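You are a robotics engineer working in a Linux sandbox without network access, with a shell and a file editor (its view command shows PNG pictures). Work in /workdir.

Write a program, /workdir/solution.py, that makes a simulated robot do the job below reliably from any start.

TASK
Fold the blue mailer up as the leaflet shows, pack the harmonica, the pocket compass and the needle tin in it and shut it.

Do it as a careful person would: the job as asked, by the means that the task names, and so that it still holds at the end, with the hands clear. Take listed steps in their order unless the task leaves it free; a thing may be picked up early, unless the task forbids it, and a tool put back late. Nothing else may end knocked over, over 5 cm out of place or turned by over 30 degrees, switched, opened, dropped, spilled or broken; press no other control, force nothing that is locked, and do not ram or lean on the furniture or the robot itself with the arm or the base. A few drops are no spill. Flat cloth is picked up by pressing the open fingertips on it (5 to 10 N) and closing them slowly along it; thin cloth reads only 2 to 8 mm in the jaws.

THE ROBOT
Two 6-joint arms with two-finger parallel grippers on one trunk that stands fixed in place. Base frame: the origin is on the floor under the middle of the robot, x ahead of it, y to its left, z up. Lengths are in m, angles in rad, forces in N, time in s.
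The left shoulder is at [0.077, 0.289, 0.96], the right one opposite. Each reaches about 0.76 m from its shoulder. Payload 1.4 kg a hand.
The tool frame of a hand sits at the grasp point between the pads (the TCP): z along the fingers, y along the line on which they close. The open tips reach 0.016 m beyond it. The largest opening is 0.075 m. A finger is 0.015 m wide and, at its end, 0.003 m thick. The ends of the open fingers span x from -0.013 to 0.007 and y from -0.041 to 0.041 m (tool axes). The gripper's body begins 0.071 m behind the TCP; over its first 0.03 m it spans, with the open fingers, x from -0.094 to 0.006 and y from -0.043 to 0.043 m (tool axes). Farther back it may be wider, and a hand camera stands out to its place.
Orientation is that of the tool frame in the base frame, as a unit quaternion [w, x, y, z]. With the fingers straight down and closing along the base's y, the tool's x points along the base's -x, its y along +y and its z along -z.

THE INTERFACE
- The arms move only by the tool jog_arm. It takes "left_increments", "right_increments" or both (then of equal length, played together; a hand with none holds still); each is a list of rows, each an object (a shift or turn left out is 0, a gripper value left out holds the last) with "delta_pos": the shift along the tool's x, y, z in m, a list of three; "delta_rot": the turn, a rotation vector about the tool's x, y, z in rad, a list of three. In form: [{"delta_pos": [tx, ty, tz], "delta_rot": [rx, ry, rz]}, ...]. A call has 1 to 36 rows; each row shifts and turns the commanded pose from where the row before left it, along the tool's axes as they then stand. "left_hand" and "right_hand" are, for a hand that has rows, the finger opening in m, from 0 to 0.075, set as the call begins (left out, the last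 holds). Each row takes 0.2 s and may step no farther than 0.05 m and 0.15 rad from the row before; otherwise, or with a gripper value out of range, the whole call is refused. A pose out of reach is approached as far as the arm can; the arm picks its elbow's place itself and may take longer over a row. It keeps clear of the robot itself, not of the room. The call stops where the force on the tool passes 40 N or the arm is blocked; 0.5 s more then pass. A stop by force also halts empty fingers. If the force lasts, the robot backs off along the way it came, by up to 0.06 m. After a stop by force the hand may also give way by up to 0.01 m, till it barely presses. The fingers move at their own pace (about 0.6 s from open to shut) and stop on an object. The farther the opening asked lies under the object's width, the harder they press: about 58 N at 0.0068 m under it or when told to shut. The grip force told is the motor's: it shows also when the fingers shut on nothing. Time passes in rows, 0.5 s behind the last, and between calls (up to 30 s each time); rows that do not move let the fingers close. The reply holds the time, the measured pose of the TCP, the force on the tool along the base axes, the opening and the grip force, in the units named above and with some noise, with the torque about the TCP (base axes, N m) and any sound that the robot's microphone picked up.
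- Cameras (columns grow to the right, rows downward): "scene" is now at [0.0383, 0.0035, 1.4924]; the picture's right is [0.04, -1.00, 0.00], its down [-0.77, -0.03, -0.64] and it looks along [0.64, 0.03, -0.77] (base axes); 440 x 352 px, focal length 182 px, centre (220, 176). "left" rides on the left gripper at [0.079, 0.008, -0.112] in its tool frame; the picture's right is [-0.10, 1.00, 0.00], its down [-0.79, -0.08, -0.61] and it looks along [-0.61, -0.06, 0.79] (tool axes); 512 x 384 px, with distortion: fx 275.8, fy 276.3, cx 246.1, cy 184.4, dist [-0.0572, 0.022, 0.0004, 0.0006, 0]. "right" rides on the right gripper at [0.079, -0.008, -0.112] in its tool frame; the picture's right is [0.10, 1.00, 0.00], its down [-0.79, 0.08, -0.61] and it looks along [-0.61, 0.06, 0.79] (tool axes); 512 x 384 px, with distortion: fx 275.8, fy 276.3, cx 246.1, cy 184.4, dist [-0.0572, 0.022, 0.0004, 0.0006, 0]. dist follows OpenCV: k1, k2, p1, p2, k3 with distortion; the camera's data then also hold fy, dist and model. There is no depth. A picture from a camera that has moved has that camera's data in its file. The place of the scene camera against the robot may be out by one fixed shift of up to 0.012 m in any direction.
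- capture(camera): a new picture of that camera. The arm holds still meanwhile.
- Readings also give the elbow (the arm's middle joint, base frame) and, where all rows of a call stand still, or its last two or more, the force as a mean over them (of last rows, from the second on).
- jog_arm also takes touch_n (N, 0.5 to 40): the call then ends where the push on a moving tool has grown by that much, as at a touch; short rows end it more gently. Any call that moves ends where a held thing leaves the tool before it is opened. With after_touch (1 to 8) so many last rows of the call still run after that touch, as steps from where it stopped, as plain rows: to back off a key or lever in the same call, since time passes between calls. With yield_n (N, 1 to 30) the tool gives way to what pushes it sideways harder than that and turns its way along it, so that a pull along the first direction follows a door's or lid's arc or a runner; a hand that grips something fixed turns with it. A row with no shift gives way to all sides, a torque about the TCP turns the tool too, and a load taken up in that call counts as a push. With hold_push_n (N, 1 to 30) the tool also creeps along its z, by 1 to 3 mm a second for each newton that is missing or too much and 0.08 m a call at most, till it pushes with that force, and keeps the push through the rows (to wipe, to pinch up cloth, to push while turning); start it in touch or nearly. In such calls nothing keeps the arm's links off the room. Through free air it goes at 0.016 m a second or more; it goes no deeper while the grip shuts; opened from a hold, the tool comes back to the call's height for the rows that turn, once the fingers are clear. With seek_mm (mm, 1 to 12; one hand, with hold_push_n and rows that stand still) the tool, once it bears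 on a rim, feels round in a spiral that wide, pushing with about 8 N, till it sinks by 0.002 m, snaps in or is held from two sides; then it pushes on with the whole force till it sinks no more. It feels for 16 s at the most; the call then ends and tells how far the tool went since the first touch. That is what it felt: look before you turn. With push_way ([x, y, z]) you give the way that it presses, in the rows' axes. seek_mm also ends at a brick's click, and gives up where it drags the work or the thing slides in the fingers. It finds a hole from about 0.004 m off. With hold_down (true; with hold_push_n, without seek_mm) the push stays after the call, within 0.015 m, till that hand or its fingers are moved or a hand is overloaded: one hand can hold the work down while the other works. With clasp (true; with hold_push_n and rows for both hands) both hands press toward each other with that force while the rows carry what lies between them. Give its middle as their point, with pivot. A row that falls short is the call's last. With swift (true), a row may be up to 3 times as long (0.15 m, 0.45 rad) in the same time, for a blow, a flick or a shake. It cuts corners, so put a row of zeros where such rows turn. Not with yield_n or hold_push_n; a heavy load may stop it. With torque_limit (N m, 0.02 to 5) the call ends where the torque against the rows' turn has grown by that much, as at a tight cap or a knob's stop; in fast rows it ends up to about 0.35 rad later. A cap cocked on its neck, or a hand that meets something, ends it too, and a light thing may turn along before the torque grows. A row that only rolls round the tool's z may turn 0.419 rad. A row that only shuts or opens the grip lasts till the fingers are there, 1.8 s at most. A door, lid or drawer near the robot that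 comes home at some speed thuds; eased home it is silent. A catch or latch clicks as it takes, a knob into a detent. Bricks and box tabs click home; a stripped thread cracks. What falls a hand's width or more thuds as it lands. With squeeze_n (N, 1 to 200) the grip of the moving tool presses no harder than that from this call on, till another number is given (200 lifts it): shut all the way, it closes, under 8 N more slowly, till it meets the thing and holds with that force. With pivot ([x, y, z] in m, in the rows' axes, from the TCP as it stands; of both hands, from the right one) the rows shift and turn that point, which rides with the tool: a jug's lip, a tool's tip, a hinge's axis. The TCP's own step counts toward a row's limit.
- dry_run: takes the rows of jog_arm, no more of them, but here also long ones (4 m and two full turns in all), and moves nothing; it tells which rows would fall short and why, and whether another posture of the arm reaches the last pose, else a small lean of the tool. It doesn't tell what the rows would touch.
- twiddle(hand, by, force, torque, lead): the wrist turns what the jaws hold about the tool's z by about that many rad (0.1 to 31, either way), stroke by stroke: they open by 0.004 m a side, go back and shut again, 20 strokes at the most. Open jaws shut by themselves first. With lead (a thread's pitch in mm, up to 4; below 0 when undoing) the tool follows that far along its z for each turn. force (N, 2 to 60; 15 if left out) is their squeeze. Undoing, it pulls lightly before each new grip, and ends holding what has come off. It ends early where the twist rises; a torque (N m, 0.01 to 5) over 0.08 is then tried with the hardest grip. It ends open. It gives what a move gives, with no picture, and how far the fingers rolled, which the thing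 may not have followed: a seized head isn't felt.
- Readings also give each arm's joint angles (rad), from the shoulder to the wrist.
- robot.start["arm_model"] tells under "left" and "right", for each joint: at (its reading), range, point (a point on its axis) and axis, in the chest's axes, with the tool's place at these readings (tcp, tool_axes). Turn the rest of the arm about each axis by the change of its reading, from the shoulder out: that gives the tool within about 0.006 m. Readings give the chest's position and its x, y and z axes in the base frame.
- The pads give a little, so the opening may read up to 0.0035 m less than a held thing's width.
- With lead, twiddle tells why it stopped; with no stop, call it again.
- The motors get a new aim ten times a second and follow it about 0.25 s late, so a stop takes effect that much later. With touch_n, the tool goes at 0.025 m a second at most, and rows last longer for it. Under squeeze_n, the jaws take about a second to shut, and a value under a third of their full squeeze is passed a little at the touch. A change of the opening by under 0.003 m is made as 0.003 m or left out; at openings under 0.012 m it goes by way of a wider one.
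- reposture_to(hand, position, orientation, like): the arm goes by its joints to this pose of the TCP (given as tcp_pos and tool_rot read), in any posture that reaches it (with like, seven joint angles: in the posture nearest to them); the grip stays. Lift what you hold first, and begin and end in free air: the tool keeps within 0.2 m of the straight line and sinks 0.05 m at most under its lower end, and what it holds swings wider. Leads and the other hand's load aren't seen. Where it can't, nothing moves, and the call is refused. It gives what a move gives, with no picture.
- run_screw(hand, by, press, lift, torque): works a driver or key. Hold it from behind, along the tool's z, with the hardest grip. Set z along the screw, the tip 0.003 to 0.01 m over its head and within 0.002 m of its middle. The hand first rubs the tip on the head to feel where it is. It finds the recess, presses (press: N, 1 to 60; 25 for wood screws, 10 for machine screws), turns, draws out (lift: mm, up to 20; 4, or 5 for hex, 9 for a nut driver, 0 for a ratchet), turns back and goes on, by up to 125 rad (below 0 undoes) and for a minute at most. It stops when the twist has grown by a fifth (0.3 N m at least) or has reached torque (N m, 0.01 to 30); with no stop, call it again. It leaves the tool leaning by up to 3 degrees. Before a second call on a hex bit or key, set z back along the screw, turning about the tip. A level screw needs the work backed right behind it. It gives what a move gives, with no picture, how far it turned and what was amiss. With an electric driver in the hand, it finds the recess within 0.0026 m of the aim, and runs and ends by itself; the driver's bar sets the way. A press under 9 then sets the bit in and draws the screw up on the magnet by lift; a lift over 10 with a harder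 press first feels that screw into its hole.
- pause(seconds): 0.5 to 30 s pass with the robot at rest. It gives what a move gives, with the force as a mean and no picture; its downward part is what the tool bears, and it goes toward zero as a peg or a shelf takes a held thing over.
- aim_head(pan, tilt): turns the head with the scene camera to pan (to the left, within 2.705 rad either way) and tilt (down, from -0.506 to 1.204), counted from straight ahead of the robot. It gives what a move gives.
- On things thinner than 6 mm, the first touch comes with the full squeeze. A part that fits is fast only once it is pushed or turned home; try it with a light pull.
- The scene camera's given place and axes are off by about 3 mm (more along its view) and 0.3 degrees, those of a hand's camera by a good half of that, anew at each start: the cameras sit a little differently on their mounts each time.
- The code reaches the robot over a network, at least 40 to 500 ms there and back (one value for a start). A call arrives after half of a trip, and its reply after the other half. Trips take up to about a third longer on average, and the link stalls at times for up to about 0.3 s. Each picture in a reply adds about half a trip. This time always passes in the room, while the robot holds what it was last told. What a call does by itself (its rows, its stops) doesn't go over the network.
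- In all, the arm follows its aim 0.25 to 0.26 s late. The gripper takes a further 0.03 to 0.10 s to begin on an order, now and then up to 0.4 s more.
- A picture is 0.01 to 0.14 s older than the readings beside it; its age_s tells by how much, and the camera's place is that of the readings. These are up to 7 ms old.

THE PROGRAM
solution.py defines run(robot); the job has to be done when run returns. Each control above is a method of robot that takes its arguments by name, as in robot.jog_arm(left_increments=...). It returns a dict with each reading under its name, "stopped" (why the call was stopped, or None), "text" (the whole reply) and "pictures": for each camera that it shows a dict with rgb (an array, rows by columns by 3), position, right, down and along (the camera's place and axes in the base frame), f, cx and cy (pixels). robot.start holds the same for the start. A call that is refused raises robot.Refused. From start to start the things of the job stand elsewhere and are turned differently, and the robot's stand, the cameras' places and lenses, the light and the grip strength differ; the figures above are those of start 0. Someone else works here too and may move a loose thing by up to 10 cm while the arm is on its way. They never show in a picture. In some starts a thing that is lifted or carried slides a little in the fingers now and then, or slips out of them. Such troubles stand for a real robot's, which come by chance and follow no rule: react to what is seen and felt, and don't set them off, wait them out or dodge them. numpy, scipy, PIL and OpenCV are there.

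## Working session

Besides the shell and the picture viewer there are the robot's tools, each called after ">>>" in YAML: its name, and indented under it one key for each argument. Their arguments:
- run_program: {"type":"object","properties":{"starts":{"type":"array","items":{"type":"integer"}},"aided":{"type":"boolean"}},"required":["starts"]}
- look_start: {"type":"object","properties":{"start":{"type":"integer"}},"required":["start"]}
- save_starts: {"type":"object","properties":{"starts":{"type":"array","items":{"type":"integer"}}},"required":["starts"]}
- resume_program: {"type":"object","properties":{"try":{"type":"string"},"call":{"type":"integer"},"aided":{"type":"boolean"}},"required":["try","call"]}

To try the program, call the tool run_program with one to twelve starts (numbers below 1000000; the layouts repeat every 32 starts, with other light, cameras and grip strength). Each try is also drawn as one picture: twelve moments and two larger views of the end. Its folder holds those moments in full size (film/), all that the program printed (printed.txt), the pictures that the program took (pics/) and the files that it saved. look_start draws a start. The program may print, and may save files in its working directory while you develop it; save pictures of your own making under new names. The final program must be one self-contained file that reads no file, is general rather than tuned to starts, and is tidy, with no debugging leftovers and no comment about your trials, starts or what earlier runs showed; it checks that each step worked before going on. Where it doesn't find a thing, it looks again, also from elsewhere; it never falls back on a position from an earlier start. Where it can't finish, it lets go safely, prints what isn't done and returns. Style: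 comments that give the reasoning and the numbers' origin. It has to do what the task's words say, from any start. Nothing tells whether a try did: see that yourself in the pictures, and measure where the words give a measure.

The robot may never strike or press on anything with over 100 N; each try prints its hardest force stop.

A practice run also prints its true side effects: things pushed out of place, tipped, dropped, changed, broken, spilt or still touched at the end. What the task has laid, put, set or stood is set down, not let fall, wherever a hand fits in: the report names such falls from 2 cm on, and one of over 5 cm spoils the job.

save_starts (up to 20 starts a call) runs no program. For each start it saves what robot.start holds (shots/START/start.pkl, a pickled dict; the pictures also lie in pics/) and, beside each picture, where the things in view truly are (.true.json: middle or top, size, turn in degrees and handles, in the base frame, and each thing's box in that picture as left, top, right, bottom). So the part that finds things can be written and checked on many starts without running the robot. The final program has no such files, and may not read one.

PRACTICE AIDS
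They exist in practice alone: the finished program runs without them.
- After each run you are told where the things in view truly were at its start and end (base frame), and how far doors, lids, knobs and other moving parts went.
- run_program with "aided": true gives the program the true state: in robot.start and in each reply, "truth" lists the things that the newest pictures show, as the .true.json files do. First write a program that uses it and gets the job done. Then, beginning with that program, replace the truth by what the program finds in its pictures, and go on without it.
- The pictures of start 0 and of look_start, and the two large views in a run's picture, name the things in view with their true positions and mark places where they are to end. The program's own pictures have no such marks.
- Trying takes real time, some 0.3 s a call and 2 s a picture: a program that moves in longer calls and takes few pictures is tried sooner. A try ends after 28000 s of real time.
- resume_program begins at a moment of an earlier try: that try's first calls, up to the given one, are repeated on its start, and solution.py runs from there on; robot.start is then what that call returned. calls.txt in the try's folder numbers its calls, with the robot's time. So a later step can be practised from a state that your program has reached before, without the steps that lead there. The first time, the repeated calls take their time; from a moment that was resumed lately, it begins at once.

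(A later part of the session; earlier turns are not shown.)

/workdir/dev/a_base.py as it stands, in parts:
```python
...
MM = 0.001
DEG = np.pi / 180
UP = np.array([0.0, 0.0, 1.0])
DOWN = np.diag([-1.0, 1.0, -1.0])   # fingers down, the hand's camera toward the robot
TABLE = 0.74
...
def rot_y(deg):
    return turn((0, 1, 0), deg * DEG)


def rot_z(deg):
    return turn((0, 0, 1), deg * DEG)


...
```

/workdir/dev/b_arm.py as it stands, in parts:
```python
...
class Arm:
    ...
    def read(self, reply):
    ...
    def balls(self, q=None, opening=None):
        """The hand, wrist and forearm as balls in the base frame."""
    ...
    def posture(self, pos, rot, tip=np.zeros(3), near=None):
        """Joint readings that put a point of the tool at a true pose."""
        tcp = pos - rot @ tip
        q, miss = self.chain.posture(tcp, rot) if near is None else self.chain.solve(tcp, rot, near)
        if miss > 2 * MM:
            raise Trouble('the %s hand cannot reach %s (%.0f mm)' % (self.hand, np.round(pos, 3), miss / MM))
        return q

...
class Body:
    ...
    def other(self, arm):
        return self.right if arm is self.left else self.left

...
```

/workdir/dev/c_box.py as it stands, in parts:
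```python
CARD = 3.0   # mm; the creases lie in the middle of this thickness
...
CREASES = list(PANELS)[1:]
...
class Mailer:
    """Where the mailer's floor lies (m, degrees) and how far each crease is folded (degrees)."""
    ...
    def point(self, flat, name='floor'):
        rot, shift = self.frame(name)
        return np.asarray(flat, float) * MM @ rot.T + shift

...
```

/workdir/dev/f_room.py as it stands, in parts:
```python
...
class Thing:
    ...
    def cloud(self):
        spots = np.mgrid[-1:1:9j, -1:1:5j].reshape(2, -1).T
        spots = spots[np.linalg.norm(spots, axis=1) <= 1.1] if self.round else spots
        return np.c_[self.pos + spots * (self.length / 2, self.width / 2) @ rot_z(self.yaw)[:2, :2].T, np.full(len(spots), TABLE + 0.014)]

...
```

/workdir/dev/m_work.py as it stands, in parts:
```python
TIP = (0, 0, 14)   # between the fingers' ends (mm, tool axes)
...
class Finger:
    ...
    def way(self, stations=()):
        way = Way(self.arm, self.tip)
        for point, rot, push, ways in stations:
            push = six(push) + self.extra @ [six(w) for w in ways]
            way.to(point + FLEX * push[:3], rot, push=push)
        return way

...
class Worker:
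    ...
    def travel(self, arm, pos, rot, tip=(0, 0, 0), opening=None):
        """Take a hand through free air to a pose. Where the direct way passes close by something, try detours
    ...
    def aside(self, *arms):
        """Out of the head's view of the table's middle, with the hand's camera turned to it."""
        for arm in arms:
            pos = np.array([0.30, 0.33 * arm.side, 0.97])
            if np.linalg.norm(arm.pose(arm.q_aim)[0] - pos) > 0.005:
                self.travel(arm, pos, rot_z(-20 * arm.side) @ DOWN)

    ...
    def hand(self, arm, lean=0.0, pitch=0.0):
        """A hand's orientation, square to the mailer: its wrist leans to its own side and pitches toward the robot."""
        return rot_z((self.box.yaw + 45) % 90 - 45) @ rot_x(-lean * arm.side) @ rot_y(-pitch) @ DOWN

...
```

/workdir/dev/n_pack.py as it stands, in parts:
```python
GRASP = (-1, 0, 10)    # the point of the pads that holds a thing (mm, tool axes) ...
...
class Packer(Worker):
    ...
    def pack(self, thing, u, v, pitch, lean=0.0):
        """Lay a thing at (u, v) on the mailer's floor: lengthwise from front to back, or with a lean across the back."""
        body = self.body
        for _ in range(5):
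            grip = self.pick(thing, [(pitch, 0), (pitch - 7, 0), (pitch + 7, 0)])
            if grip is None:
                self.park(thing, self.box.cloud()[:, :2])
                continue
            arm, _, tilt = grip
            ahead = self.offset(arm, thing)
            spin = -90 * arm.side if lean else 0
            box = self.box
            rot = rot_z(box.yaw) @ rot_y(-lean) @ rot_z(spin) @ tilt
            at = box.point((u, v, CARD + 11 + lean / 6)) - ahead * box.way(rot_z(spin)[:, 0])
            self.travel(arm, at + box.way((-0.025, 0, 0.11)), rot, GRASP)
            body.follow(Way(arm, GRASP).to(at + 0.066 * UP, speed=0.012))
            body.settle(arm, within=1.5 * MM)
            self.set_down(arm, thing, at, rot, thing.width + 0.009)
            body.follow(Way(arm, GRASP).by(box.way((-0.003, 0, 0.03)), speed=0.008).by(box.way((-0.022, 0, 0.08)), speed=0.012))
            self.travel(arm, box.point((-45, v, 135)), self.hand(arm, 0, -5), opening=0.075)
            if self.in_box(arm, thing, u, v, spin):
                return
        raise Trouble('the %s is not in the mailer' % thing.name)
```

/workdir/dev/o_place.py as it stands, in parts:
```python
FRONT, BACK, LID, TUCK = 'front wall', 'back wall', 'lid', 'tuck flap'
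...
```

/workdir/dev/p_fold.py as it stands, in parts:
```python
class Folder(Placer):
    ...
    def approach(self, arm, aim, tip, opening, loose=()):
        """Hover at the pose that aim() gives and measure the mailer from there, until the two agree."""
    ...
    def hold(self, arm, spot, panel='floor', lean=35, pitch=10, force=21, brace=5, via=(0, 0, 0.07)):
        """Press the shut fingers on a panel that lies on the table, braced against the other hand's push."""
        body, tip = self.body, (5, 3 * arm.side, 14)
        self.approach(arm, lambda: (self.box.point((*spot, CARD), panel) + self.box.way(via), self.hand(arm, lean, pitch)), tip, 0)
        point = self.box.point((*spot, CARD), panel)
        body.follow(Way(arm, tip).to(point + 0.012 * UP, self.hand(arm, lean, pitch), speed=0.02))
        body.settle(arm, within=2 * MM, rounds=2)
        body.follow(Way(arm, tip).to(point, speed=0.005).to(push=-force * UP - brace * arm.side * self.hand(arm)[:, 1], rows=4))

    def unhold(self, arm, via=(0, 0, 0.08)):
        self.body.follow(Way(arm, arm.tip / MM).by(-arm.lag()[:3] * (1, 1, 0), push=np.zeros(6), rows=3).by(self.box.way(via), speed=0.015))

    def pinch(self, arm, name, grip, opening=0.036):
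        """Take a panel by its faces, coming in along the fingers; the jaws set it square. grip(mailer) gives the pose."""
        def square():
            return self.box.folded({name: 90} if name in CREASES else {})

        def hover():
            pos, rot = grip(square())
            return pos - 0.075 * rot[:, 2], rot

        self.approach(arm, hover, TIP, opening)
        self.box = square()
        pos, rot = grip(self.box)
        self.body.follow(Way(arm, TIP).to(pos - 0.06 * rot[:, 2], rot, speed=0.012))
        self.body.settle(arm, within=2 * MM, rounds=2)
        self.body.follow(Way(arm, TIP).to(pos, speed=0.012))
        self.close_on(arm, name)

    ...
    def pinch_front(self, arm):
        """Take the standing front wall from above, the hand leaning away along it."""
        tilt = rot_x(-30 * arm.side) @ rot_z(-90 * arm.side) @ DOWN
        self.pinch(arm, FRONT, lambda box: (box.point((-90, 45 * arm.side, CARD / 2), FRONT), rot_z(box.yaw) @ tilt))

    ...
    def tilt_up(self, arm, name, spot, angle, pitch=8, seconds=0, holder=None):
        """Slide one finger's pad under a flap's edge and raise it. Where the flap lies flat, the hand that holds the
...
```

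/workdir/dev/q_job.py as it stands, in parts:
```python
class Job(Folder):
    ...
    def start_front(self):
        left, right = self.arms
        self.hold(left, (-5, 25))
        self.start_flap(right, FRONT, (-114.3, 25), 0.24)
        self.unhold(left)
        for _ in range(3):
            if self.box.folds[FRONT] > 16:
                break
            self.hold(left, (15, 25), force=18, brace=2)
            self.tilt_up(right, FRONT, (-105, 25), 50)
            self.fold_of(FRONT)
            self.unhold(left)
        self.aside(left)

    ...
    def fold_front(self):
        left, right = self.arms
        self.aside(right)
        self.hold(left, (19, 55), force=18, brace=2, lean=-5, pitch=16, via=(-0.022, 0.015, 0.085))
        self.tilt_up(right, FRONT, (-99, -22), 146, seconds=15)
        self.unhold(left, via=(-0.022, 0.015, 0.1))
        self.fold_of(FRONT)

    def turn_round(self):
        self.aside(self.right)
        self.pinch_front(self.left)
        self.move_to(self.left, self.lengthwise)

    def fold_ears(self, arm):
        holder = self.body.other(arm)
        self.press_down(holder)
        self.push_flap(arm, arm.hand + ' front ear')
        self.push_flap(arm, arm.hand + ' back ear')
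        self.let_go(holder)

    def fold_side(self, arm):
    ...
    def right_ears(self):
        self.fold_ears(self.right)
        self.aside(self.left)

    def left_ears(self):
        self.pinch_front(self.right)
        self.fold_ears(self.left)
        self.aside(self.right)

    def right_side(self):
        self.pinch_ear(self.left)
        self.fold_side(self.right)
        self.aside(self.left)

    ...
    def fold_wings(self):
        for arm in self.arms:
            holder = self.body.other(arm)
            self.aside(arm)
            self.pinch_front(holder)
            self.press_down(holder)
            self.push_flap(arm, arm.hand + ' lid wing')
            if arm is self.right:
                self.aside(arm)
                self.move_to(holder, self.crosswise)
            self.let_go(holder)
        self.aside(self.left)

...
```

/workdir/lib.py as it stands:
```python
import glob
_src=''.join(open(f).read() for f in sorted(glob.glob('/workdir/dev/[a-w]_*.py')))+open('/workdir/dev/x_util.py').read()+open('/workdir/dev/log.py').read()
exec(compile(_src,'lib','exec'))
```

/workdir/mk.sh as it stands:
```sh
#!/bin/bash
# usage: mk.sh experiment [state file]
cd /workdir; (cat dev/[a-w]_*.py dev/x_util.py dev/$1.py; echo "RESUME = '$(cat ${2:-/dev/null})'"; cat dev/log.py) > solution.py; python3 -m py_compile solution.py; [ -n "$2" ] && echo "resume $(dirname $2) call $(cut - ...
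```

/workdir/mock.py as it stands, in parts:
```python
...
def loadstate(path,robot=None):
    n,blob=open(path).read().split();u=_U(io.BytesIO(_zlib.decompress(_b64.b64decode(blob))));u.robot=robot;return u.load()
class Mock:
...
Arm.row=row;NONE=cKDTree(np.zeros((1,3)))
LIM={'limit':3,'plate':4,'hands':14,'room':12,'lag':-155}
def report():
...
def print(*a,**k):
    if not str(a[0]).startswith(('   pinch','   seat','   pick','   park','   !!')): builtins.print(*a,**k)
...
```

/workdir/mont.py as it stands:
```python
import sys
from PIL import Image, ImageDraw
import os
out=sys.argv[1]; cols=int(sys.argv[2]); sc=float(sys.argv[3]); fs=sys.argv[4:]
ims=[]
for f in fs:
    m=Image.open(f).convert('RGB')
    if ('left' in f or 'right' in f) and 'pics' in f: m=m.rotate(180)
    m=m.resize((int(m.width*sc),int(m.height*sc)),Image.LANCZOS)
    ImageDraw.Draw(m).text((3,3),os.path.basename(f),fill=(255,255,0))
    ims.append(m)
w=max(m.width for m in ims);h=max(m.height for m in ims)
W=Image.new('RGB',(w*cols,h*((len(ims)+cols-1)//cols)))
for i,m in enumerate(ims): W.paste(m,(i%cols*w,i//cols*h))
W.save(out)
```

```bash
cd /workdir; python3 - <<'E'
p='dev/q_job.py';s=open(p).read()
s=s.replace("self.hold(left, (19, 55), force=18, brace=2, lean=-5, pitch=16, via=(-0.022, 0.015, 0.085))","self.hold(left, (19, 66), force=18, brace=2, lean=-3, pitch=18, via=(-0.022, 0.01, 0.085))")
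s=s.replace("self.unhold(left, via=(-0.022, 0.015, 0.1))","self.unhold(left, via=(-0.022, 0.01, 0.1))")
s=s.replace("self.tilt_up(right, FRONT, (-99, -22), 146, seconds=15)","self.tilt_up(right, FRONT, (-99, -28), 146, pitch=4, seconds=15)")
s=s.replace("""            self.unhold(left)
        self.aside(left)
""","""            self.unhold(left)
""")
s=s.replace("""        left, right = self.arms
        self.aside(right)
""","""        left, right = self.arms
""")
s=s.replace("""        self.aside(self.right)
        self.pinch_front(self.left)""","""        self.pinch_front(self.left)""")
s=s.replace("""        self.fold_ears(self.right)
        self.aside(self.left)""","""        self.fold_ears(self.right)""")
s=s.replace("""        self.fold_ears(self.left)
        self.aside(self.right)""","""        self.fold_ears(self.left)""")
s=s.replace("""        self.fold_side(self.right)
        self.aside(self.left)""","""        self.fold_side(self.right)""")
s=s.replace("""            self.aside(arm)
            self.pinch_front(holder)""","""            self.pinch_front(holder)""")
open(p,'w').write(s)
p='dev/p_fold.py';s=open(p).read()
s=s.replace("""        body, tip = self.body, (5, 3 * arm.side, 14)
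""","""        body, tip = self.body, (5, 3 * arm.side, 14)
        self.aside(body.other(arm))
""")
s=s.replace("""        self.approach(arm, hover, TIP, opening)
""","""        self.aside(self.body.other(arm))
        self.approach(arm, hover, TIP, opening)
""")
open(p,'w').write(s)
E
./mk.sh e1; time python3 mock.py runs/06[02]*/state_take_stock.txt
```

```text
#### runs/060_start24/state_take_stock.txt
   edge 0.285 C 0.420 -0.030 span [-520.  520.]
     ! hands told 8 tilt_up<fold_front
     ! limit r 3 travel<aside
     ! limit r 3 travel<aside
     ! limit l 3 travel<aside
#### runs/062_start0/state_take_stock.txt
   edge 0.285 C 0.420 -0.030 span [-520.  520.]
     ! hands told 8 tilt_up<fold_front
     ! limit r 3 travel<aside
     ! limit r 3 travel<aside
     ! limit l 3 travel<aside
#### runs/062_start13/state_take_stock.txt
   edge 0.290 C 0.420 0.050 span [-425.  610.]
     ! hands told 9 tilt_up<fold_front
     ! limit r 3 travel<aside
TROUBLE pack_all the right hand cannot reach [0.4 0.1 0.9] (37 mm) posture:232<travel:1047<pack:1377<pack_all:1872
#### runs/062_start2/state_take_stock.txt
   edge 0.240 C 0.420 0.020 span [-475.  575.]
     ! lag r -156 hold<start_tuck
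     ! hands told 10 tilt_up<fold_front
     ! limit r 3 travel<aside
     ! limit r 3 travel<pick
     ! limit r 3 travel<pack
     ! limit r 3 travel<aside
     ! limit l 3 travel<aside
     ! hands told 14 shut<<module>
#### runs/062_start22/state_take_stock.txt
   edge 0.330 C 0.430 -0.027 span [-515.  520.]
     ! hands told 8 tilt_up<fold_front
     ! limit r 3 travel<aside
     ! limit r 3 travel<pick
     ! limit r 3 travel<aside
     ! limit l 3 travel<aside
     ! hands told 14 shut<<module>
real	0m37.884s
user	0m38.040s
sys	0m0.032s
```

```bash
cd /workdir; sed -i "s/'limit':3,/'limit':2.7,/" mock.py; cat > t1.py <<'E'
exec(open('/workdir/mock.py').read().split("if __name__")[0])
J=loadstate('runs/061_start24/state_fold_back.txt');ROBOT=J.robot=J.body.robot=Mock();ROBOT.job=J
L,R=J.arms
print(R.chain.low/DEG,R.chain.high/DEG)
folds={k:90 for k in CREASES if 'lid' not in k and 'tuck' not in k};folds[TUCK]=10
for lean in (19,):
 for pitch in (5,12,19,26,33):
  for y in(-0.06,-0.03,0,0.03,0.06):
    box=Mailer(0.42,y,0,folds);arm=R
    tilt=rot_y(-pitch)@DOWN;rot=rot_z(box.yaw)@rot_y(-lean)@rot_z(90)@tilt
    at=box.point((23,0,CARD+11+lean/6));o=[]
    c=box.cloud();tree=cKDTree(c[c[:,2]>TABLE+0.01])
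    for p in (at,at+0.066*UP,at+box.way((-0.025,0,0.11))):
        q,miss=arm.chain.posture(p-rot@np.array(GRASP)*MM,rot)
        m=np.minimum(q-arm.chain.low,arm.chain.high-q)/DEG;b=arm.balls(q,0.036)
        o.append('%3.0f j%d %3.0f g%3.0f'%(miss*1e3,m.argmin(),m.min(),(tree.query(b[:,:3])[0]-b[:,3]).min()*1e3))
    print(lean,pitch,y,' | '.join(o))
E
python3 t1.py
```

```text
[-148.  -88.    2.  -88.    2. -118.] [173. 118. 175.  88. 178. 118.]
19 5 -0.06   0 j5  64 g  5 |   0 j3  55 g  5 |   0 j3  48 g 25
19 5 -0.03   0 j3  63 g  5 |   0 j3  52 g  5 |   0 j3  45 g 25
19 5 0   0 j3  59 g  5 |   0 j3  48 g  5 |   0 j3  42 g 25
19 5 0.03   0 j3  54 g  5 |   0 j3  43 g  5 |   0 j3  37 g 25
19 5 0.06   0 j3  47 g  5 |   0 j3  37 g  5 |   0 j3  32 g 25
19 12 -0.06   0 j5  62 g  5 |   0 j5  62 g  5 |   0 j3  55 g 24
19 12 -0.03   0 j5  65 g  5 |   0 j3  59 g  5 |   0 j3  53 g 24
19 12 0   0 j5  67 g  5 |   0 j3  56 g  5 |   0 j3  50 g 24
19 12 0.03   0 j3  63 g  5 |   0 j3  52 g  5 |   0 j3  47 g 24
19 12 0.06   0 j3  59 g  5 |   0 j3  48 g  5 |   0 j3  43 g 24
19 19 -0.06   0 j5  59 g  5 |   0 j5  59 g  5 |   0 j5  61 g 24
19 19 -0.03   0 j5  63 g  5 |   0 j5  62 g  5 |   0 j3  60 g 24
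19 19 0   0 j5  65 g  5 |   0 j3  64 g  5 |   0 j3  58 g 24
19 19 0.03   0 j5  68 g  5 |   0 j3  61 g  5 |   0 j3  56 g 24
19 19 0.06   0 j1  66 g  5 |   0 j3  58 g  5 |   0 j3  52 g 24
19 26 -0.06   0 j5  58 g  5 |   0 j5  58 g  5 |   0 j5  59 g 24
19 26 -0.03   0 j5  61 g  5 |   0 j5  61 g  5 |   0 j5  63 g 24
19 26 0   0 j5  64 g  5 |   0 j5  64 g  5 |   0 j5  66 g 24
19 26 0.03   0 j5  66 g  5 |   0 j5  66 g  5 |   0 j3  64 g 24
19 26 0.06   0 j5  69 g  5 |   0 j3  67 g  5 |   0 j3  61 g 24
19 33 -0.06   0 j5  56 g  4 |   0 j5  56 g  4 |   0 j5  58 g 23
19 33 -0.03   0 j5  59 g  4 |   0 j5  59 g  4 |   0 j5  61 g 23
19 33 0   0 j5  63 g  4 |   0 j5  62 g  4 |   0 j5  64 g 23
19 33 0.03   0 j5  65 g  4 |   0 j5  65 g  4 |   0 j5  67 g 23
19 33 0.06   0 j5  68 g  4 |   0 j5  68 g  4 |   0 j5  70 g 23
```

```bash
cd /workdir; python3 - <<'E'
p='dev/n_pack.py';s=open(p).read()
s=s.replace("self.travel(arm, box.point((-45, v, 135)), self.hand(arm, 0, -5), opening=0.075)","self.travel(arm, box.point((-35, 40 * arm.side, 130)), self.hand(arm, 0, 0), opening=0.075)")
open(p,'w').write(s)
E
./mk.sh e1; time python3 mock.py runs/06[02]*/state_take_stock.txt;  ./mk.sh e1 runs/061_start24/state_right_ears.txt
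```

```text
#### runs/060_start24/state_take_stock.txt
   edge 0.285 C 0.420 -0.030 span [-520.  520.]
     ! hands told 8 tilt_up<fold_front
#### runs/062_start0/state_take_stock.txt
   edge 0.285 C 0.420 -0.030 span [-520.  520.]
     ! hands told 8 tilt_up<fold_front
#### runs/062_start13/state_take_stock.txt
   edge 0.290 C 0.420 0.050 span [-425.  610.]
     ! hands told 9 tilt_up<fold_front
     ! room l 7 pick<park
     ! room l 11 park<pack
#### runs/062_start2/state_take_stock.txt
   edge 0.240 C 0.420 0.020 span [-475.  575.]
     ! lag r -156 hold<start_tuck
     ! hands told 10 tilt_up<fold_front
     ! hands told 14 shut<<module>
#### runs/062_start22/state_take_stock.txt
   edge 0.330 C 0.430 -0.027 span [-515.  520.]
     ! hands told 8 tilt_up<fold_front
     ! hands told 14 shut<<module>
resume runs/061_start24 call 451
real	0m39.750s
user	0m39.904s
sys	0m0.044s
```

```bash
cd /workdir; ./mk.sh e1
```

```text
(no output)
```

>>> run_program:
  starts: [24,0,13,2]
  aided: true

```text
start 24: the program ran to its end; ended at 498 s after 369 calls; force stops 0; side effects: order box is still touched; order box front is still touched; picture: runs/063_start24/film.png
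truly, at the start (base frame, m): blue mailer middle [0.516, 0.025, 0.741], turned 5.0 degrees; harmonica middle [0.409, -0.269, 0.748], turned -166.0 degrees; blue mailer inside top [0.515, 0.029, 0.743], turned 5.0 degrees; pocket compass middle [0.431, -0.373, 0.748], turned -74.0 degrees; needle tin middle [0.592, 0.411, 0.748], turned -175.0 degrees; blue mailer left front ear middle [0.416, -0.067, 0.741], turned to -0.0 degrees (shut 90.0, open 0.0); blue mailer left inner wall middle [0.328, 0.007, 0.741], turned to -0.0 degrees (shut 90.0, open 0.0); blue mailer left wall top middle [0.362, 0.01, 0.741], turned to -0.0 degrees (shut 90.0, open 0.0); blue mailer left outer wall middle [0.396, 0.013, 0.741], turned to -0.0 degrees (shut 90.0, open 0.0); blue mailer front wall middle [0.524, -0.058, 0.741], turned to 0.0 degrees (shut 90.0, open 0.0); blue mailer left back ear middle [0.401, 0.096, 0.741], turned to 0.0 degrees (shut 90.0, open 0.0); blue mailer left lid wing middle [0.401, 0.179, 0.741], turned to 0.0 degrees (shut 90.0, open 0.0); blue mailer back wall middle [0.508, 0.107, 0.741], turned to -0.0 degrees (shut 90.0, open 0.0); blue mailer lid middle [0.5, 0.188, 0.741], turned to -0.0 degrees (shut 90.0, open 0.0); blue mailer right front ear middle [0.63, -0.047, 0.741], turned to -0.0 degrees (shut 90.0, open 0.0); blue mailer tuck flap middle [0.493, 0.266, 0.741], turned to -0.0 degrees (shut 90.0, open 0.0)
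truly, at the end (base frame, m): blue mailer middle [0.429, -0.016, 0.741], turned 8.0 degrees; needle tin middle [0.592, 0.411, 0.748], turned -175.0 degrees; blue mailer front wall middle [0.434, -0.058, 0.771], turned to 107.0 degrees (shut 90.0, open 0.0); blue mailer left back ear middle [0.315, 0.027, 0.771], turned to -11.0 degrees (shut 90.0, open 0.0); blue mailer left outer wall middle [0.31, -0.032, 0.742], turned to 0.2 degrees (shut 90.0, open 0.0); blue mailer left front ear middle [0.328, -0.073, 0.77], turned to 0.0 degrees (shut 90.0, open 0.0); blue mailer back wall middle [0.422, 0.037, 0.773], turned to 84.7 degrees (shut 90.0, open 0.0); blue mailer left wall top middle [0.275, -0.037, 0.742], turned to -0.0 degrees (shut 90.0, open 0.0); blue mailer right front ear middle [0.541, -0.045, 0.77], turned to 0.1 degrees (shut 90.0, open 0.0); blue mailer lid middle [0.42, 0.048, 0.854], turned to -4.0 degrees (shut 90.0, open 0.0); blue mailer left lid wing middle [0.321, 0.035, 0.853], turned to 0.1 degrees (shut 90.0, open 0.0); blue mailer left inner wall middle [0.242, -0.041, 0.742], turned to -0.0 degrees (shut 90.0, open 0.0); blue mailer right outer wall middle [0.548, -0.001, 0.742], turned to 0.0 degrees (shut 90.0, open 0.0); blue mailer right lid wing middle [0.519, 0.061, 0.853], turned to 0.1 degrees (shut 90.0, open 0.0); blue mailer right back ear middle [0.527, 0.056, 0.771], turned to -11.0 degrees (shut 90.0, open 0.0); blue mailer tuck flap middle [0.42, 0.052, 0.93], turned to 17.1 degrees (shut 90.0, open 0.0)
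truly, parts that move: blue mailer left front ear turns from 90 (shut) to 0 (open) degrees: -0 at the start, -0.1 to -0 on the way, 0 at the end; blue mailer left inner wall turns from 90 (shut) to 0 (open) degrees: -0 at the start, -0 to -0 on the way, -0 at the end; blue mailer left wall top turns from 90 (shut) to 0 (open) degrees: -0 at the start, -0 to -0 on the way, -0 at the end; blue mailer left outer wall turns from 90 (shut) to 0 (open) degrees: -0 at the start, -0 to 0.2 on the way, 0.2 at the end; blue mailer front wall turns from 90 (shut) to 0 (open) degrees: 0 at the start, 0 to 107 on the way, 107 at the end; blue mailer left back ear turns from 90 (shut) to 0 (open) degrees: 0 at the start, -24.1 to 0.3 on the way, -11 at the end; blue mailer left lid wing turns from 90 (shut) to 0 (open) degrees: 0 at the start, 0 to 0.2 on the way, 0.1 at the end; blue mailer back wall turns from 90 (shut) to 0 (open) degrees: -0 at the start, -0.1 to 145.1 on the way, 84.7 at the end
TROUBLE a row fell short @ send:344<follow:364<steer:1088<bend:1655<tilt_up:1649<fold_front:1825<steps:2004

start 0: the program ran to its end; ended at 508 s after 414 calls; force stops 0; side effects: order box is still touched; order box front is still touched; picture: runs/063_start0/film.png
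truly, at the start (base frame, m): blue mailer middle [0.397, 0.024, 0.741], turned -75.0 degrees; harmonica middle [0.457, -0.278, 0.748], turned -58.0 degrees; blue mailer inside top [0.401, 0.025, 0.743], turned -75.0 degrees; pocket compass middle [0.553, -0.219, 0.748], turned 12.0 degrees; needle tin middle [0.441, 0.24, 0.748], turned -14.0 degrees; blue mailer left front ear middle [0.29, 0.106, 0.741], turned to -0.0 degrees (shut 90.0, open 0.0); blue mailer left outer wall middle [0.365, 0.14, 0.741], turned to -0.0 degrees (shut 90.0, open 0.0); blue mailer left wall top middle [0.356, 0.173, 0.741], turned to -0.0 degrees (shut 90.0, open 0.0); blue mailer front wall middle [0.317, 0.002, 0.741], turned to 0.0 degrees (shut 90.0, open 0.0); blue mailer left inner wall middle [0.347, 0.206, 0.741], turned to -0.0 degrees (shut 90.0, open 0.0); blue mailer left back ear middle [0.447, 0.149, 0.741], turned to 0.0 degrees (shut 90.0, open 0.0); blue mailer back wall middle [0.477, 0.046, 0.741], turned to -0.0 degrees (shut 90.0, open 0.0); blue mailer right front ear middle [0.346, -0.101, 0.741], turned to -0.0 degrees (shut 90.0, open 0.0); blue mailer right outer wall middle [0.428, -0.092, 0.741], turned to -0.0 degrees (shut 90.0, open 0.0); copper shield can middle [0.405, -0.57, 0.773], turned -90.0 degrees; blue mailer left lid wing middle [0.529, 0.164, 0.741], turned to 0.0 degrees (shut 90.0, open 0.0)
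truly, at the end (base frame, m): blue mailer middle [0.422, -0.02, 0.741], turned 3.0 degrees; harmonica middle [0.593, -0.298, 0.748], turned 0.0 degrees; pocket compass middle [0.578, -0.365, 0.748], turned 40.0 degrees; needle tin middle [0.581, 0.27, 0.748], turned -4.0 degrees; blue mailer front wall middle [0.424, -0.058, 0.77], turned to 114.0 degrees (shut 90.0, open 0.0); blue mailer left outer wall middle [0.302, -0.027, 0.742], turned to 0.2 degrees (shut 90.0, open 0.0); blue mailer left back ear middle [0.311, 0.033, 0.771], turned to -12.7 degrees (shut 90.0, open 0.0); blue mailer left front ear middle [0.317, -0.065, 0.769], turned to 0.1 degrees (shut 90.0, open 0.0); blue mailer back wall middle [0.418, 0.035, 0.773], turned to 85.1 degrees (shut 90.0, open 0.0); blue mailer right front ear middle [0.531, -0.052, 0.769], turned to 0.1 degrees (shut 90.0, open 0.0); blue mailer lid middle [0.418, 0.048, 0.853], turned to -7.4 degrees (shut 90.0, open 0.0); blue mailer left lid wing middle [0.318, 0.042, 0.853], turned to 0.2 degrees (shut 90.0, open 0.0); blue mailer right outer wall middle [0.542, -0.012, 0.742], turned to 0.0 degrees (shut 90.0, open 0.0); blue mailer left inner wall middle [0.233, -0.031, 0.742], turned to -0.0 degrees (shut 90.0, open 0.0); blue mailer right back ear middle [0.525, 0.046, 0.771], turned to -12.7 degrees (shut 90.0, open 0.0); blue mailer right lid wing middle [0.518, 0.054, 0.853], turned to 0.2 degrees (shut 90.0, open 0.0)
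truly, parts that move: blue mailer left front ear turns from 90 (shut) to 0 (open) degrees: -0 at the start, -0 to 0.1 on the way, 0.1 at the end; blue mailer left outer wall turns from 90 (shut) to 0 (open) degrees: -0 at the start, -0 to 0.2 on the way, 0.2 at the end; blue mailer left wall top turns from 90 (shut) to 0 (open) degrees: -0 at the start, -0 to -0 on the way, -0 at the end; blue mailer front wall turns from 90 (shut) to 0 (open) degrees: 0 at the start, 0 to 114 on the way, 114 at the end; blue mailer left inner wall turns from 90 (shut) to 0 (open) degrees: -0 at the start, -0 to -0 on the way, -0 at the end; blue mailer left back ear turns from 90 (shut) to 0 (open) degrees: 0 at the start, -27.2 to 0.2 on the way, -12.7 at the end; blue mailer back wall turns from 90 (shut) to 0 (open) degrees: -0 at the start, -0 to 146.2 on the way, 85.1 at the end; blue mailer right front ear turns from 90 (shut) to 0 (open) degrees: -0 at the start, -0 to 0.1 on the way, 0.1 at the end
TROUBLE a row fell short @ send:344<follow:364<steer:1088<bend:1655<tilt_up:1649<fold_front:1825<steps:2004

start 13: the program ran to its end; ended at 432 s after 368 calls; force stops 0; side effects: order box is still touched; order box front is still touched; picture: runs/063_start13/film.png
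truly, at the start (base frame, m): blue mailer middle [0.469, 0.072, 0.741], turned -18.0 degrees; harmonica middle [0.422, -0.323, 0.748], turned 170.0 degrees; blue mailer inside top [0.47, 0.076, 0.743], turned -18.0 degrees; pocket compass middle [0.459, -0.174, 0.748], turned 68.0 degrees; needle tin middle [0.533, 0.516, 0.748], turned 133.0 degrees; blue mailer left front ear middle [0.341, 0.027, 0.741], turned to -0.0 degrees (shut 90.0, open 0.0); blue mailer front wall middle [0.443, -0.007, 0.741], turned to 0.0 degrees (shut 90.0, open 0.0); blue mailer left inner wall middle [0.289, 0.129, 0.741], turned to -0.0 degrees (shut 90.0, open 0.0); blue mailer left wall top middle [0.321, 0.119, 0.741], turned to -0.0 degrees (shut 90.0, open 0.0); blue mailer left outer wall middle [0.354, 0.108, 0.741], turned to -0.0 degrees (shut 90.0, open 0.0); blue mailer left back ear middle [0.391, 0.182, 0.741], turned to 0.0 degrees (shut 90.0, open 0.0); blue mailer left lid wing middle [0.424, 0.259, 0.741], turned to 0.0 degrees (shut 90.0, open 0.0); blue mailer right front ear middle [0.546, -0.039, 0.741], turned to -0.0 degrees (shut 90.0, open 0.0); blue mailer back wall middle [0.494, 0.151, 0.741], turned to -0.0 degrees (shut 90.0, open 0.0); blue mailer lid middle [0.519, 0.228, 0.741], turned to -0.0 degrees (shut 90.0, open 0.0); blue mailer right outer wall middle [0.583, 0.035, 0.741], turned to -0.0 degrees (shut 90.0, open 0.0)
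truly, at the end (base frame, m): blue mailer middle [0.422, 0.012, 0.741], turned 6.0 degrees; harmonica middle [0.419, -0.36, 0.748], turned 170.0 degrees; pocket compass middle [0.576, -0.247, 0.748], turned 57.0 degrees; needle tin middle [0.533, 0.516, 0.748], turned 133.0 degrees; blue mailer front wall middle [0.427, -0.035, 0.772], turned to 97.4 degrees (shut 90.0, open 0.0); blue mailer left outer wall middle [0.303, -0.001, 0.742], turned to 0.1 degrees (shut 90.0, open 0.0); blue mailer left back ear middle [0.309, 0.059, 0.771], turned to -11.8 degrees (shut 90.0, open 0.0); blue mailer left front ear middle [0.32, -0.047, 0.771], turned to 0.1 degrees (shut 90.0, open 0.0); blue mailer back wall middle [0.416, 0.066, 0.773], turned to 84.5 degrees (shut 90.0, open 0.0); blue mailer right front ear middle [0.534, -0.023, 0.771], turned to 0.0 degrees (shut 90.0, open 0.0); blue mailer left lid wing middle [0.315, 0.069, 0.853], turned to 0.2 degrees (shut 90.0, open 0.0); blue mailer lid middle [0.414, 0.08, 0.853], turned to -6.7 degrees (shut 90.0, open 0.0); blue mailer left inner wall middle [0.234, -0.009, 0.742], turned to -0.0 degrees (shut 90.0, open 0.0); blue mailer right outer wall middle [0.541, 0.025, 0.742], turned to 0.1 degrees (shut 90.0, open 0.0); blue mailer right back ear middle [0.522, 0.083, 0.771], turned to -11.8 degrees (shut 90.0, open 0.0); blue mailer right lid wing middle [0.514, 0.091, 0.853], turned to 0.1 degrees (shut 90.0, open 0.0)
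truly, parts that move: blue mailer left front ear turns from 90 (shut) to 0 (open) degrees: -0 at the start, -0 to 0.2 on the way, 0.1 at the end; blue mailer front wall turns from 90 (shut) to 0 (open) degrees: 0 at the start, 0 to 97.4 on the way, 97.4 at the end; blue mailer left inner wall turns from 90 (shut) to 0 (open) degrees: -0 at the start, -0 to -0 on the way, -0 at the end; blue mailer left wall top turns from 90 (shut) to 0 (open) degrees: -0 at the start, -0 to -0 on the way, -0 at the end; blue mailer left outer wall turns from 90 (shut) to 0 (open) degrees: -0 at the start, -0 to 0.1 on the way, 0.1 at the end; blue mailer left back ear turns from 90 (shut) to 0 (open) degrees: 0 at the start, -25.5 to 0.2 on the way, -11.8 at the end; blue mailer left lid wing turns from 90 (shut) to 0 (open) degrees: 0 at the start, 0 to 0.3 on the way, 0.2 at the end; blue mailer right front ear turns from 90 (shut) to 0 (open) degrees: -0 at the start, -0 to -0 on the way, 0 at the end
TROUBLE a row fell short @ send:344<follow:364<steer:1088<bend:1655<tilt_up:1649<fold_front:1825<steps:2004

start 2: the program ran to its end; ended at 912 s after 752 calls; force stops 0; side effects: none; picture: runs/063_start2/film.png
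truly, at the start (base frame, m): blue mailer middle [0.453, 0.195, 0.741], turned -161.0 degrees; harmonica middle [0.585, -0.193, 0.748], turned -74.0 degrees; blue mailer inside top [0.454, 0.191, 0.743], turned -161.0 degrees; pocket compass middle [0.447, -0.135, 0.748], turned 41.0 degrees; needle tin middle [0.533, 0.422, 0.748], turned 115.0 degrees; copper shield can middle [0.355, -0.52, 0.773], turned -90.0 degrees; silvered amplifier tube middle [0.477, -0.532, 0.79], turned -90.0 degrees; blue mailer right front ear middle [0.325, 0.238, 0.741], turned to -0.0 degrees (shut 90.0, open 0.0); blue mailer right outer wall middle [0.339, 0.156, 0.741], turned to -0.0 degrees (shut 90.0, open 0.0); blue mailer right wall top middle [0.306, 0.145, 0.741], turned to -0.0 degrees (shut 90.0, open 0.0); blue mailer right inner wall middle [0.274, 0.135, 0.741], turned to -0.0 degrees (shut 90.0, open 0.0); copper shield can middle [0.355, -0.61, 0.773], turned -90.0 degrees; blue mailer front wall middle [0.426, 0.273, 0.741], turned to 0.0 degrees (shut 90.0, open 0.0); amber detector tube middle [0.477, -0.598, 0.79], turned -90.0 degrees; silvered amplifier tube middle [0.543, -0.499, 0.79], turned -90.0 degrees; blue mailer right back ear middle [0.377, 0.083, 0.741], turned to 0.0 degrees (shut 90.0, open 0.0)
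truly, at the end (base frame, m): blue mailer middle [0.417, 0.029, 0.741], turned -85.0 degrees; harmonica middle [0.589, -0.25, 0.748], turned 5.0 degrees; blue mailer inside top [0.421, 0.029, 0.743], turned -85.0 degrees; pocket compass middle [0.559, -0.316, 0.748], turned 45.0 degrees; needle tin middle [0.533, 0.422, 0.748], turned 115.0 degrees; blue mailer left front ear middle [0.375, 0.112, 0.775], turned to 84.7 degrees (shut 90.0, open 0.0); blue mailer left back ear middle [0.44, 0.116, 0.773], turned to 88.8 degrees (shut 90.0, open 0.0); blue mailer right inner wall middle [0.425, -0.071, 0.809], turned to 69.4 degrees (shut 90.0, open 0.0); blue mailer right front ear middle [0.39, -0.06, 0.775], turned to 86.0 degrees (shut 90.0, open 0.0); blue mailer left lid wing middle [0.474, 0.134, 0.853], turned to -0.1 degrees (shut 90.0, open 0.0); blue mailer left outer wall middle [0.407, 0.148, 0.742], turned to 0.6 degrees (shut 90.0, open 0.0); blue mailer right wall top middle [0.428, -0.099, 0.794], turned to 36.2 degrees (shut 90.0, open 0.0); blue mailer front wall middle [0.36, 0.024, 0.772], turned to 79.8 degrees (shut 90.0, open 0.0); blue mailer right outer wall middle [0.426, -0.079, 0.766], turned to 51.4 degrees (shut 90.0, open 0.0); blue mailer left wall top middle [0.404, 0.183, 0.742], turned to 1.0 degrees (shut 90.0, open 0.0); blue mailer lid middle [0.482, 0.034, 0.853], turned to -8.2 degrees (shut 90.0, open 0.0)
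truly, parts that move: blue mailer right front ear turns from 90 (shut) to 0 (open) degrees: -0 at the start, -1.1 to 144.2 on the way, 86 at the end; blue mailer right outer wall turns from 90 (shut) to 0 (open) degrees: -0 at the start, -1.1 to 90.4 on the way, 51.4 at the end; blue mailer right wall top turns from 90 (shut) to 0 (open) degrees: -0 at the start, -0.3 to 65.3 on the way, 36.2 at the end; blue mailer right inner wall turns from 90 (shut) to 0 (open) degrees: -0 at the start, -0 to 117.8 on the way, 69.4 at the end; blue mailer front wall turns from 90 (shut) to 0 (open) degrees: 0 at the start, 0 to 134.7 on the way, 79.8 at the end; blue mailer right back ear turns from 90 (shut) to 0 (open) degrees: 0 at the start, -27.9 to 145 on the way, 89.4 at the end; blue mailer left front ear turns from 90 (shut) to 0 (open) degrees: -0 at the start, -1.1 to 146.6 on the way, 84.7 at the end; blue mailer back wall turns from 90 (shut) to 0 (open) degrees: -0 at the start, -0 to 146.9 on the way, 86.6 at the end
TROUBLE the right side has not clicked home @ fold_side:1847<right_side:1860<steps:2004
```

```bash
cd /workdir; for s in 24 0 13; do tail -5 runs/063_start$s/notes.txt | cut -c1-420; echo; done; sed -n '/fold_front/,$p' runs/063_start2/notes.txt | cut -c1-230
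```

```text
338 ===== fold_front
345 M hold<fold_front err -2 0 -0.2 (prior -1 1 -0.0) fw=26 bw=85 l=-4(+4) tf=17(-16) lbe=-11(+11) rbe=-11 misfit 0.02
355 M tilt_up<fold_front err -5 2 -0.2 (prior -2 0 -0.2) fw=26 bw=85 l=-4(+12) tf=17(-15) lfe=0(+7) lbe=-11(+8) llw=0(-6) rbe=-11 rlw=0(-3) misfit 0.02
369    >> 497.7 right hand out of reach, approached as far as the arm can: row 1 (row 1: the arm would meet the other arm; short by 0.006 m and 0.035 rad)
369 TROUBLE a row fell short @ send:344<follow:364<steer:1088<bend:1655<tilt_up:1649<fold_front:1825<steps:2004

381 ===== fold_front
387 M hold<fold_front err 0 1 0.2 (prior 0 1 0.3) fw=26 bw=85 l=-7(+3) tf=19(+7) lbe=-13(+8) llw=0(+3) rbe=-13 misfit 0.01
398 M tilt_up<fold_front err -1 1 0.7 (prior 0 1 0.2) fw=26 bw=85 l=-7 tf=19(+7) lbe=-13 rbe=-13 misfit 0.02
414    >> 508.3 right hand out of reach, approached as far as the arm can: row 1 (row 1: the arm would meet the other arm; short by 0.007 m and 0.017 rad)
414 TROUBLE a row fell short @ send:344<follow:364<steer:1088<bend:1655<tilt_up:1649<fold_front:1825<steps:2004

337 ===== fold_front
344 M hold<fold_front err -1 -0 0.7 (prior 0 0 0.7) fw=27 bw=85 l=-7 tf=17 lbe=-12(+7) rbe=-12 misfit 0.01
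354 M tilt_up<fold_front err -1 0 0.2 (prior -1 -0 -0.3) fw=26 bw=85 l=-7 tf=17 lbe=-12 rbe=-12 rlw=0(+3) misfit 0.02
368    >> 432.3 right hand out of reach, approached as far as the arm can: row 2 (row 2: the arm would meet the other arm; short by 0.004 m and 0.017 rad)
368 TROUBLE a row fell short @ send:344<follow:364<steer:1088<bend:1655<tilt_up:1649<fold_front:1825<steps:2004

414 ===== fold_front
421 M hold<fold_front err -0 1 -0.6 (prior 3 1 -0.6) fw=26 bw=86 l=-8 tf=20 lbe=-14(+9) rbe=-14 misfit 0.01
430 M tilt_up<fold_front err -1 1 -0.3 (prior -0 1 -0.6) fw=26 bw=86(+3) l=-8 tf=20 lbe=-14 rbe=-14 misfit 0.02
461 M fold_front err 0 -1 -0.0 (prior -7 -10 -8.3) fw=80(+5) bw=85 l=-8 tf=20 lfe=-1(+3) lbe=-14(+4) rbe=-14 rlw=0(+3) misfit 0.02
461 == checkpoint fold_front t None
461 ===== turn_round
467 M pinch<pinch_front err -1 -0 -0.5 (prior 0 -1 -0.0) fw=80(+3) bw=85 l=-8 tf=20(+6) lbe=-14(+6) rfe=-1(-3) rbe=-14 misfit 0.01
475    pinch front wall left 2.3
480 == checkpoint turn_round t 578.4
480 ===== right_ears
487 M push_flap<fold_ears err 0 -1 0.9 (prior 1 -5 -0.0) fw=89(+3) bw=80 l=-8 tf=20(+4) lbe=-13 rbe=-13 misfit 0.01
523 M push_flap<fold_ears err -0 -1 0.7 (prior 0 -1 0.9) fw=89 bw=80 l=-8 tf=20(+3) lbe=-13 rfe=86 rbe=-13 misfit 0.01
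558 == checkpoint right_ears t 680.5
558 ===== left_ears
565 M pinch<pinch_front err -1 -1 -0.4 (prior -2 -5 -0.3) fw=80(+3) bw=71 l=-8 tf=20(+8) lbe=-13 rfe=86(-4) rbe=85(+8) misfit 0.02
575    pinch front wall right 2.6
582 M push_flap<fold_ears err -1 -1 -0.6 (prior 7 -0 0.6) fw=91 bw=72 l=-8 tf=20(+4) lbe=-13 rfe=86(-4) rbe=85 misfit 0.02
619 M push_flap<fold_ears err -1 0 -0.3 (prior 0 0 -0.6) fw=92 bw=72 l=-8 tf=20(+7) lfe=88(-4) lbe=-13 rfe=86(-4) rbe=85 misfit 0.01
654 == checkpoint left_ears t 803.3
654 ===== right_side
661 M pinch<pinch_ear err 0 0 -0.3 (prior 0 1 -1.3) fw=80(+9) bw=69 l=-8 tf=20(+6) lfe=87(-3) lbe=89(+7) rfe=86(-4) rbe=85(+6) misfit 0.02
670    pinch left back ear left 2.0
678 M tilt_up<fold_side err -1 0 0.6 (prior -2 2 -2.3) fw=80(+7) bw=90 l=-8 tf=20(+3) lfe=87(-3) lbe=87(+4) rfe=86(-4) rbe=85(+11) misfit 0.01
713 M roll_in<fold_side err -5 1 -0.8 (prior -9 1 -2.4) fw=80(+9) bw=91 l=-8(+3) tf=20 lfe=86 lbe=89 rfe=86(-4) rbe=85(+11) row=57(-15) misfit 0.03
743    seat 10 -0.0 8.4 
744    seat 7 -0.0 8.4 
745    seat 4 0.1 8.4 
746    seat 2 0.1 8.4 
752 TROUBLE the right side has not clicked home @ fold_side:1847<right_side:1860<steps:2004
```

```bash
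cd /workdir; cat fm.sh last.sh; sed -n '736,752p' runs/063_start2/log.txt; ls runs/063_start2/film; grep -n "def roll_in" -A45 old/dev4/m_job.py | head -90
```

```text
#!/bin/bash
# usage: fm.sh cols scale indices... : montage of the last run's film frames
cd /workdir; d=$(ls -d runs/* | sort -V | tail -1); c=$1; s=$2; shift 2; f=(); all=($(ls $d/film/*)); for i in "$@"; do f+=(${all[$i]}); done; python3 mont.py v/a.png $c $s ${f[@]}
#!/bin/bash
# usage: last.sh [first] [last] [cols] [scale]
cd /workdir; d=$(ls -d runs/* | sort -V | tail -1); echo $d; python3 mont.py v/a.png ${3:-4} ${4:-0.9} $(ls $d/pics/*png | sed -n ${1:-4},${2:-40}p)
00_0s.png
01_71s.png
02_132s.png
03_211s.png
04_278s.png
05_376s.png
06_437s.png
07_543s.png
08_622s.png
09_755s.png
10_830s.png
11_912s.png
387:    def roll_in(self, arm, watch=None):
388-        box, body, side, gap = self.box, self.body, arm.side, 50
389-        tip = (2, -side * gap / 2, 15)
390-
391-        def station(v, w, lean, force, slope):
392-            normal = box.way((0, side * np.sin(slope * DEG), -np.cos(slope * DEG)))
393-            along = box.way((0, -side * np.cos(slope * DEG), -np.sin(slope * DEG)))
394-            return box.point((-5, side * v, w)), self.hand(arm, lean, 28), force * normal, [normal, along]
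395-
396-        keys = [(88.3 + 108 * np.cos(a * DEG), 108 * np.sin(a * DEG), 52, 1.5 * min(1, (a - 30) / 40), a - 180) for a in range(30, 91, 5)]
397-        keys += [(v, w, lean, 3, slope) for v, w, lean, slope in np.vstack([np.linspace(a, b, 5)[1:] for a, b in (
398-            ((88, 108, 52, -90), (70, 102, 50, -68)), ((70, 102, 50, -68), (55, 91, 45, -45)), ((55, 91, 45, -45), (47, 78, 34, -22)),
399-            ((47, 78, 34, -22), (44.7, 66, 25, 0)), ((44.7, 66, 25, 0), (42, 50, 15, 20)), ((42, 50, 15, 20), (40.5, 35, 6, 35)))])]
400-        stations = [station(*key) for key in keys]
401-        start, rot = stations[0][:2]
402-        body.follow(Way(arm, tip).to(start + box.way((0, 0.04 * side, 0.01)), rot, speed=0.015).to(start, speed=0.01), openings={arm: gap * MM})
403-        body.settle(arm, within=2 * MM, rounds=2)
404-        self.steer(arm, tip, stations + stations[-1:] * 4, (9, 2.5), watch=watch)
405-        tip, rot = (2, 0, 15), self.hand(arm, 0, 28)
406-        body.follow(Way(arm, tip).to(box.point((-5, side * 72, 33)), rot, push=-2 * UP, rows=3), openings={arm: 0.036})
407-        body.follow(Way(arm, tip).to(box.point((-5, side * 82, 32)), rot, push=-1 * UP, rows=3), openings={arm: 0.022})
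408-        body.heard = ''
409-        body.rest(arm, rows=3, opening=0)
410-        body.follow(Way(arm, tip).to(push=-13 * UP, rows=3))
411-        top = arm.pose()[0][2]
412-        for squeeze in (12, 8, 5):
413-            body.rest(arm, rows=3, opening=0, squeeze_n=squeeze)
414-            if watch: watch(squeeze);watch(squeeze)
415-            if top - arm.pose()[0][2] > 0.008:
416-                break
417-        body.follow(Way(arm, tip).by(-arm.lag()[:3], push=np.zeros(3), rows=3))
418-        body.rest(arm, rows=2, opening=0.03, squeeze_n=200)
419-        way = Way(arm)
420-        body.follow(way.by(-0.1 * way.rot[:, 2], speed=0.015))
421-        self.box = box.folded({arm.hand + name: 90 for name in (' outer wall', ' wall top', ' inner wall')})
422-        return 'click' in body.heard
423-
424-    def pinch_side(self, arm, u=-5, pitch=28):
425-        body, tip, box = self.body, (0, 0, 14), self.box
426-        pos, rot = box.point((u, 85 * arm.side, 32)), self.hand(arm, 0, pitch)
427-        body.follow(Way(arm, tip).swing(pos - 0.075 * rot[:, 2], rot), openings={arm: 0.04})
428-        body.settle(arm, within=2 * MM, rounds=2)
429-        body.follow(Way(arm, tip).to(pos, speed=0.012))
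430-        body.settle(arm, within=1.5 * MM, rounds=2)
431-        self.close_on(arm, box, 'floor', 0.016)
432-
```

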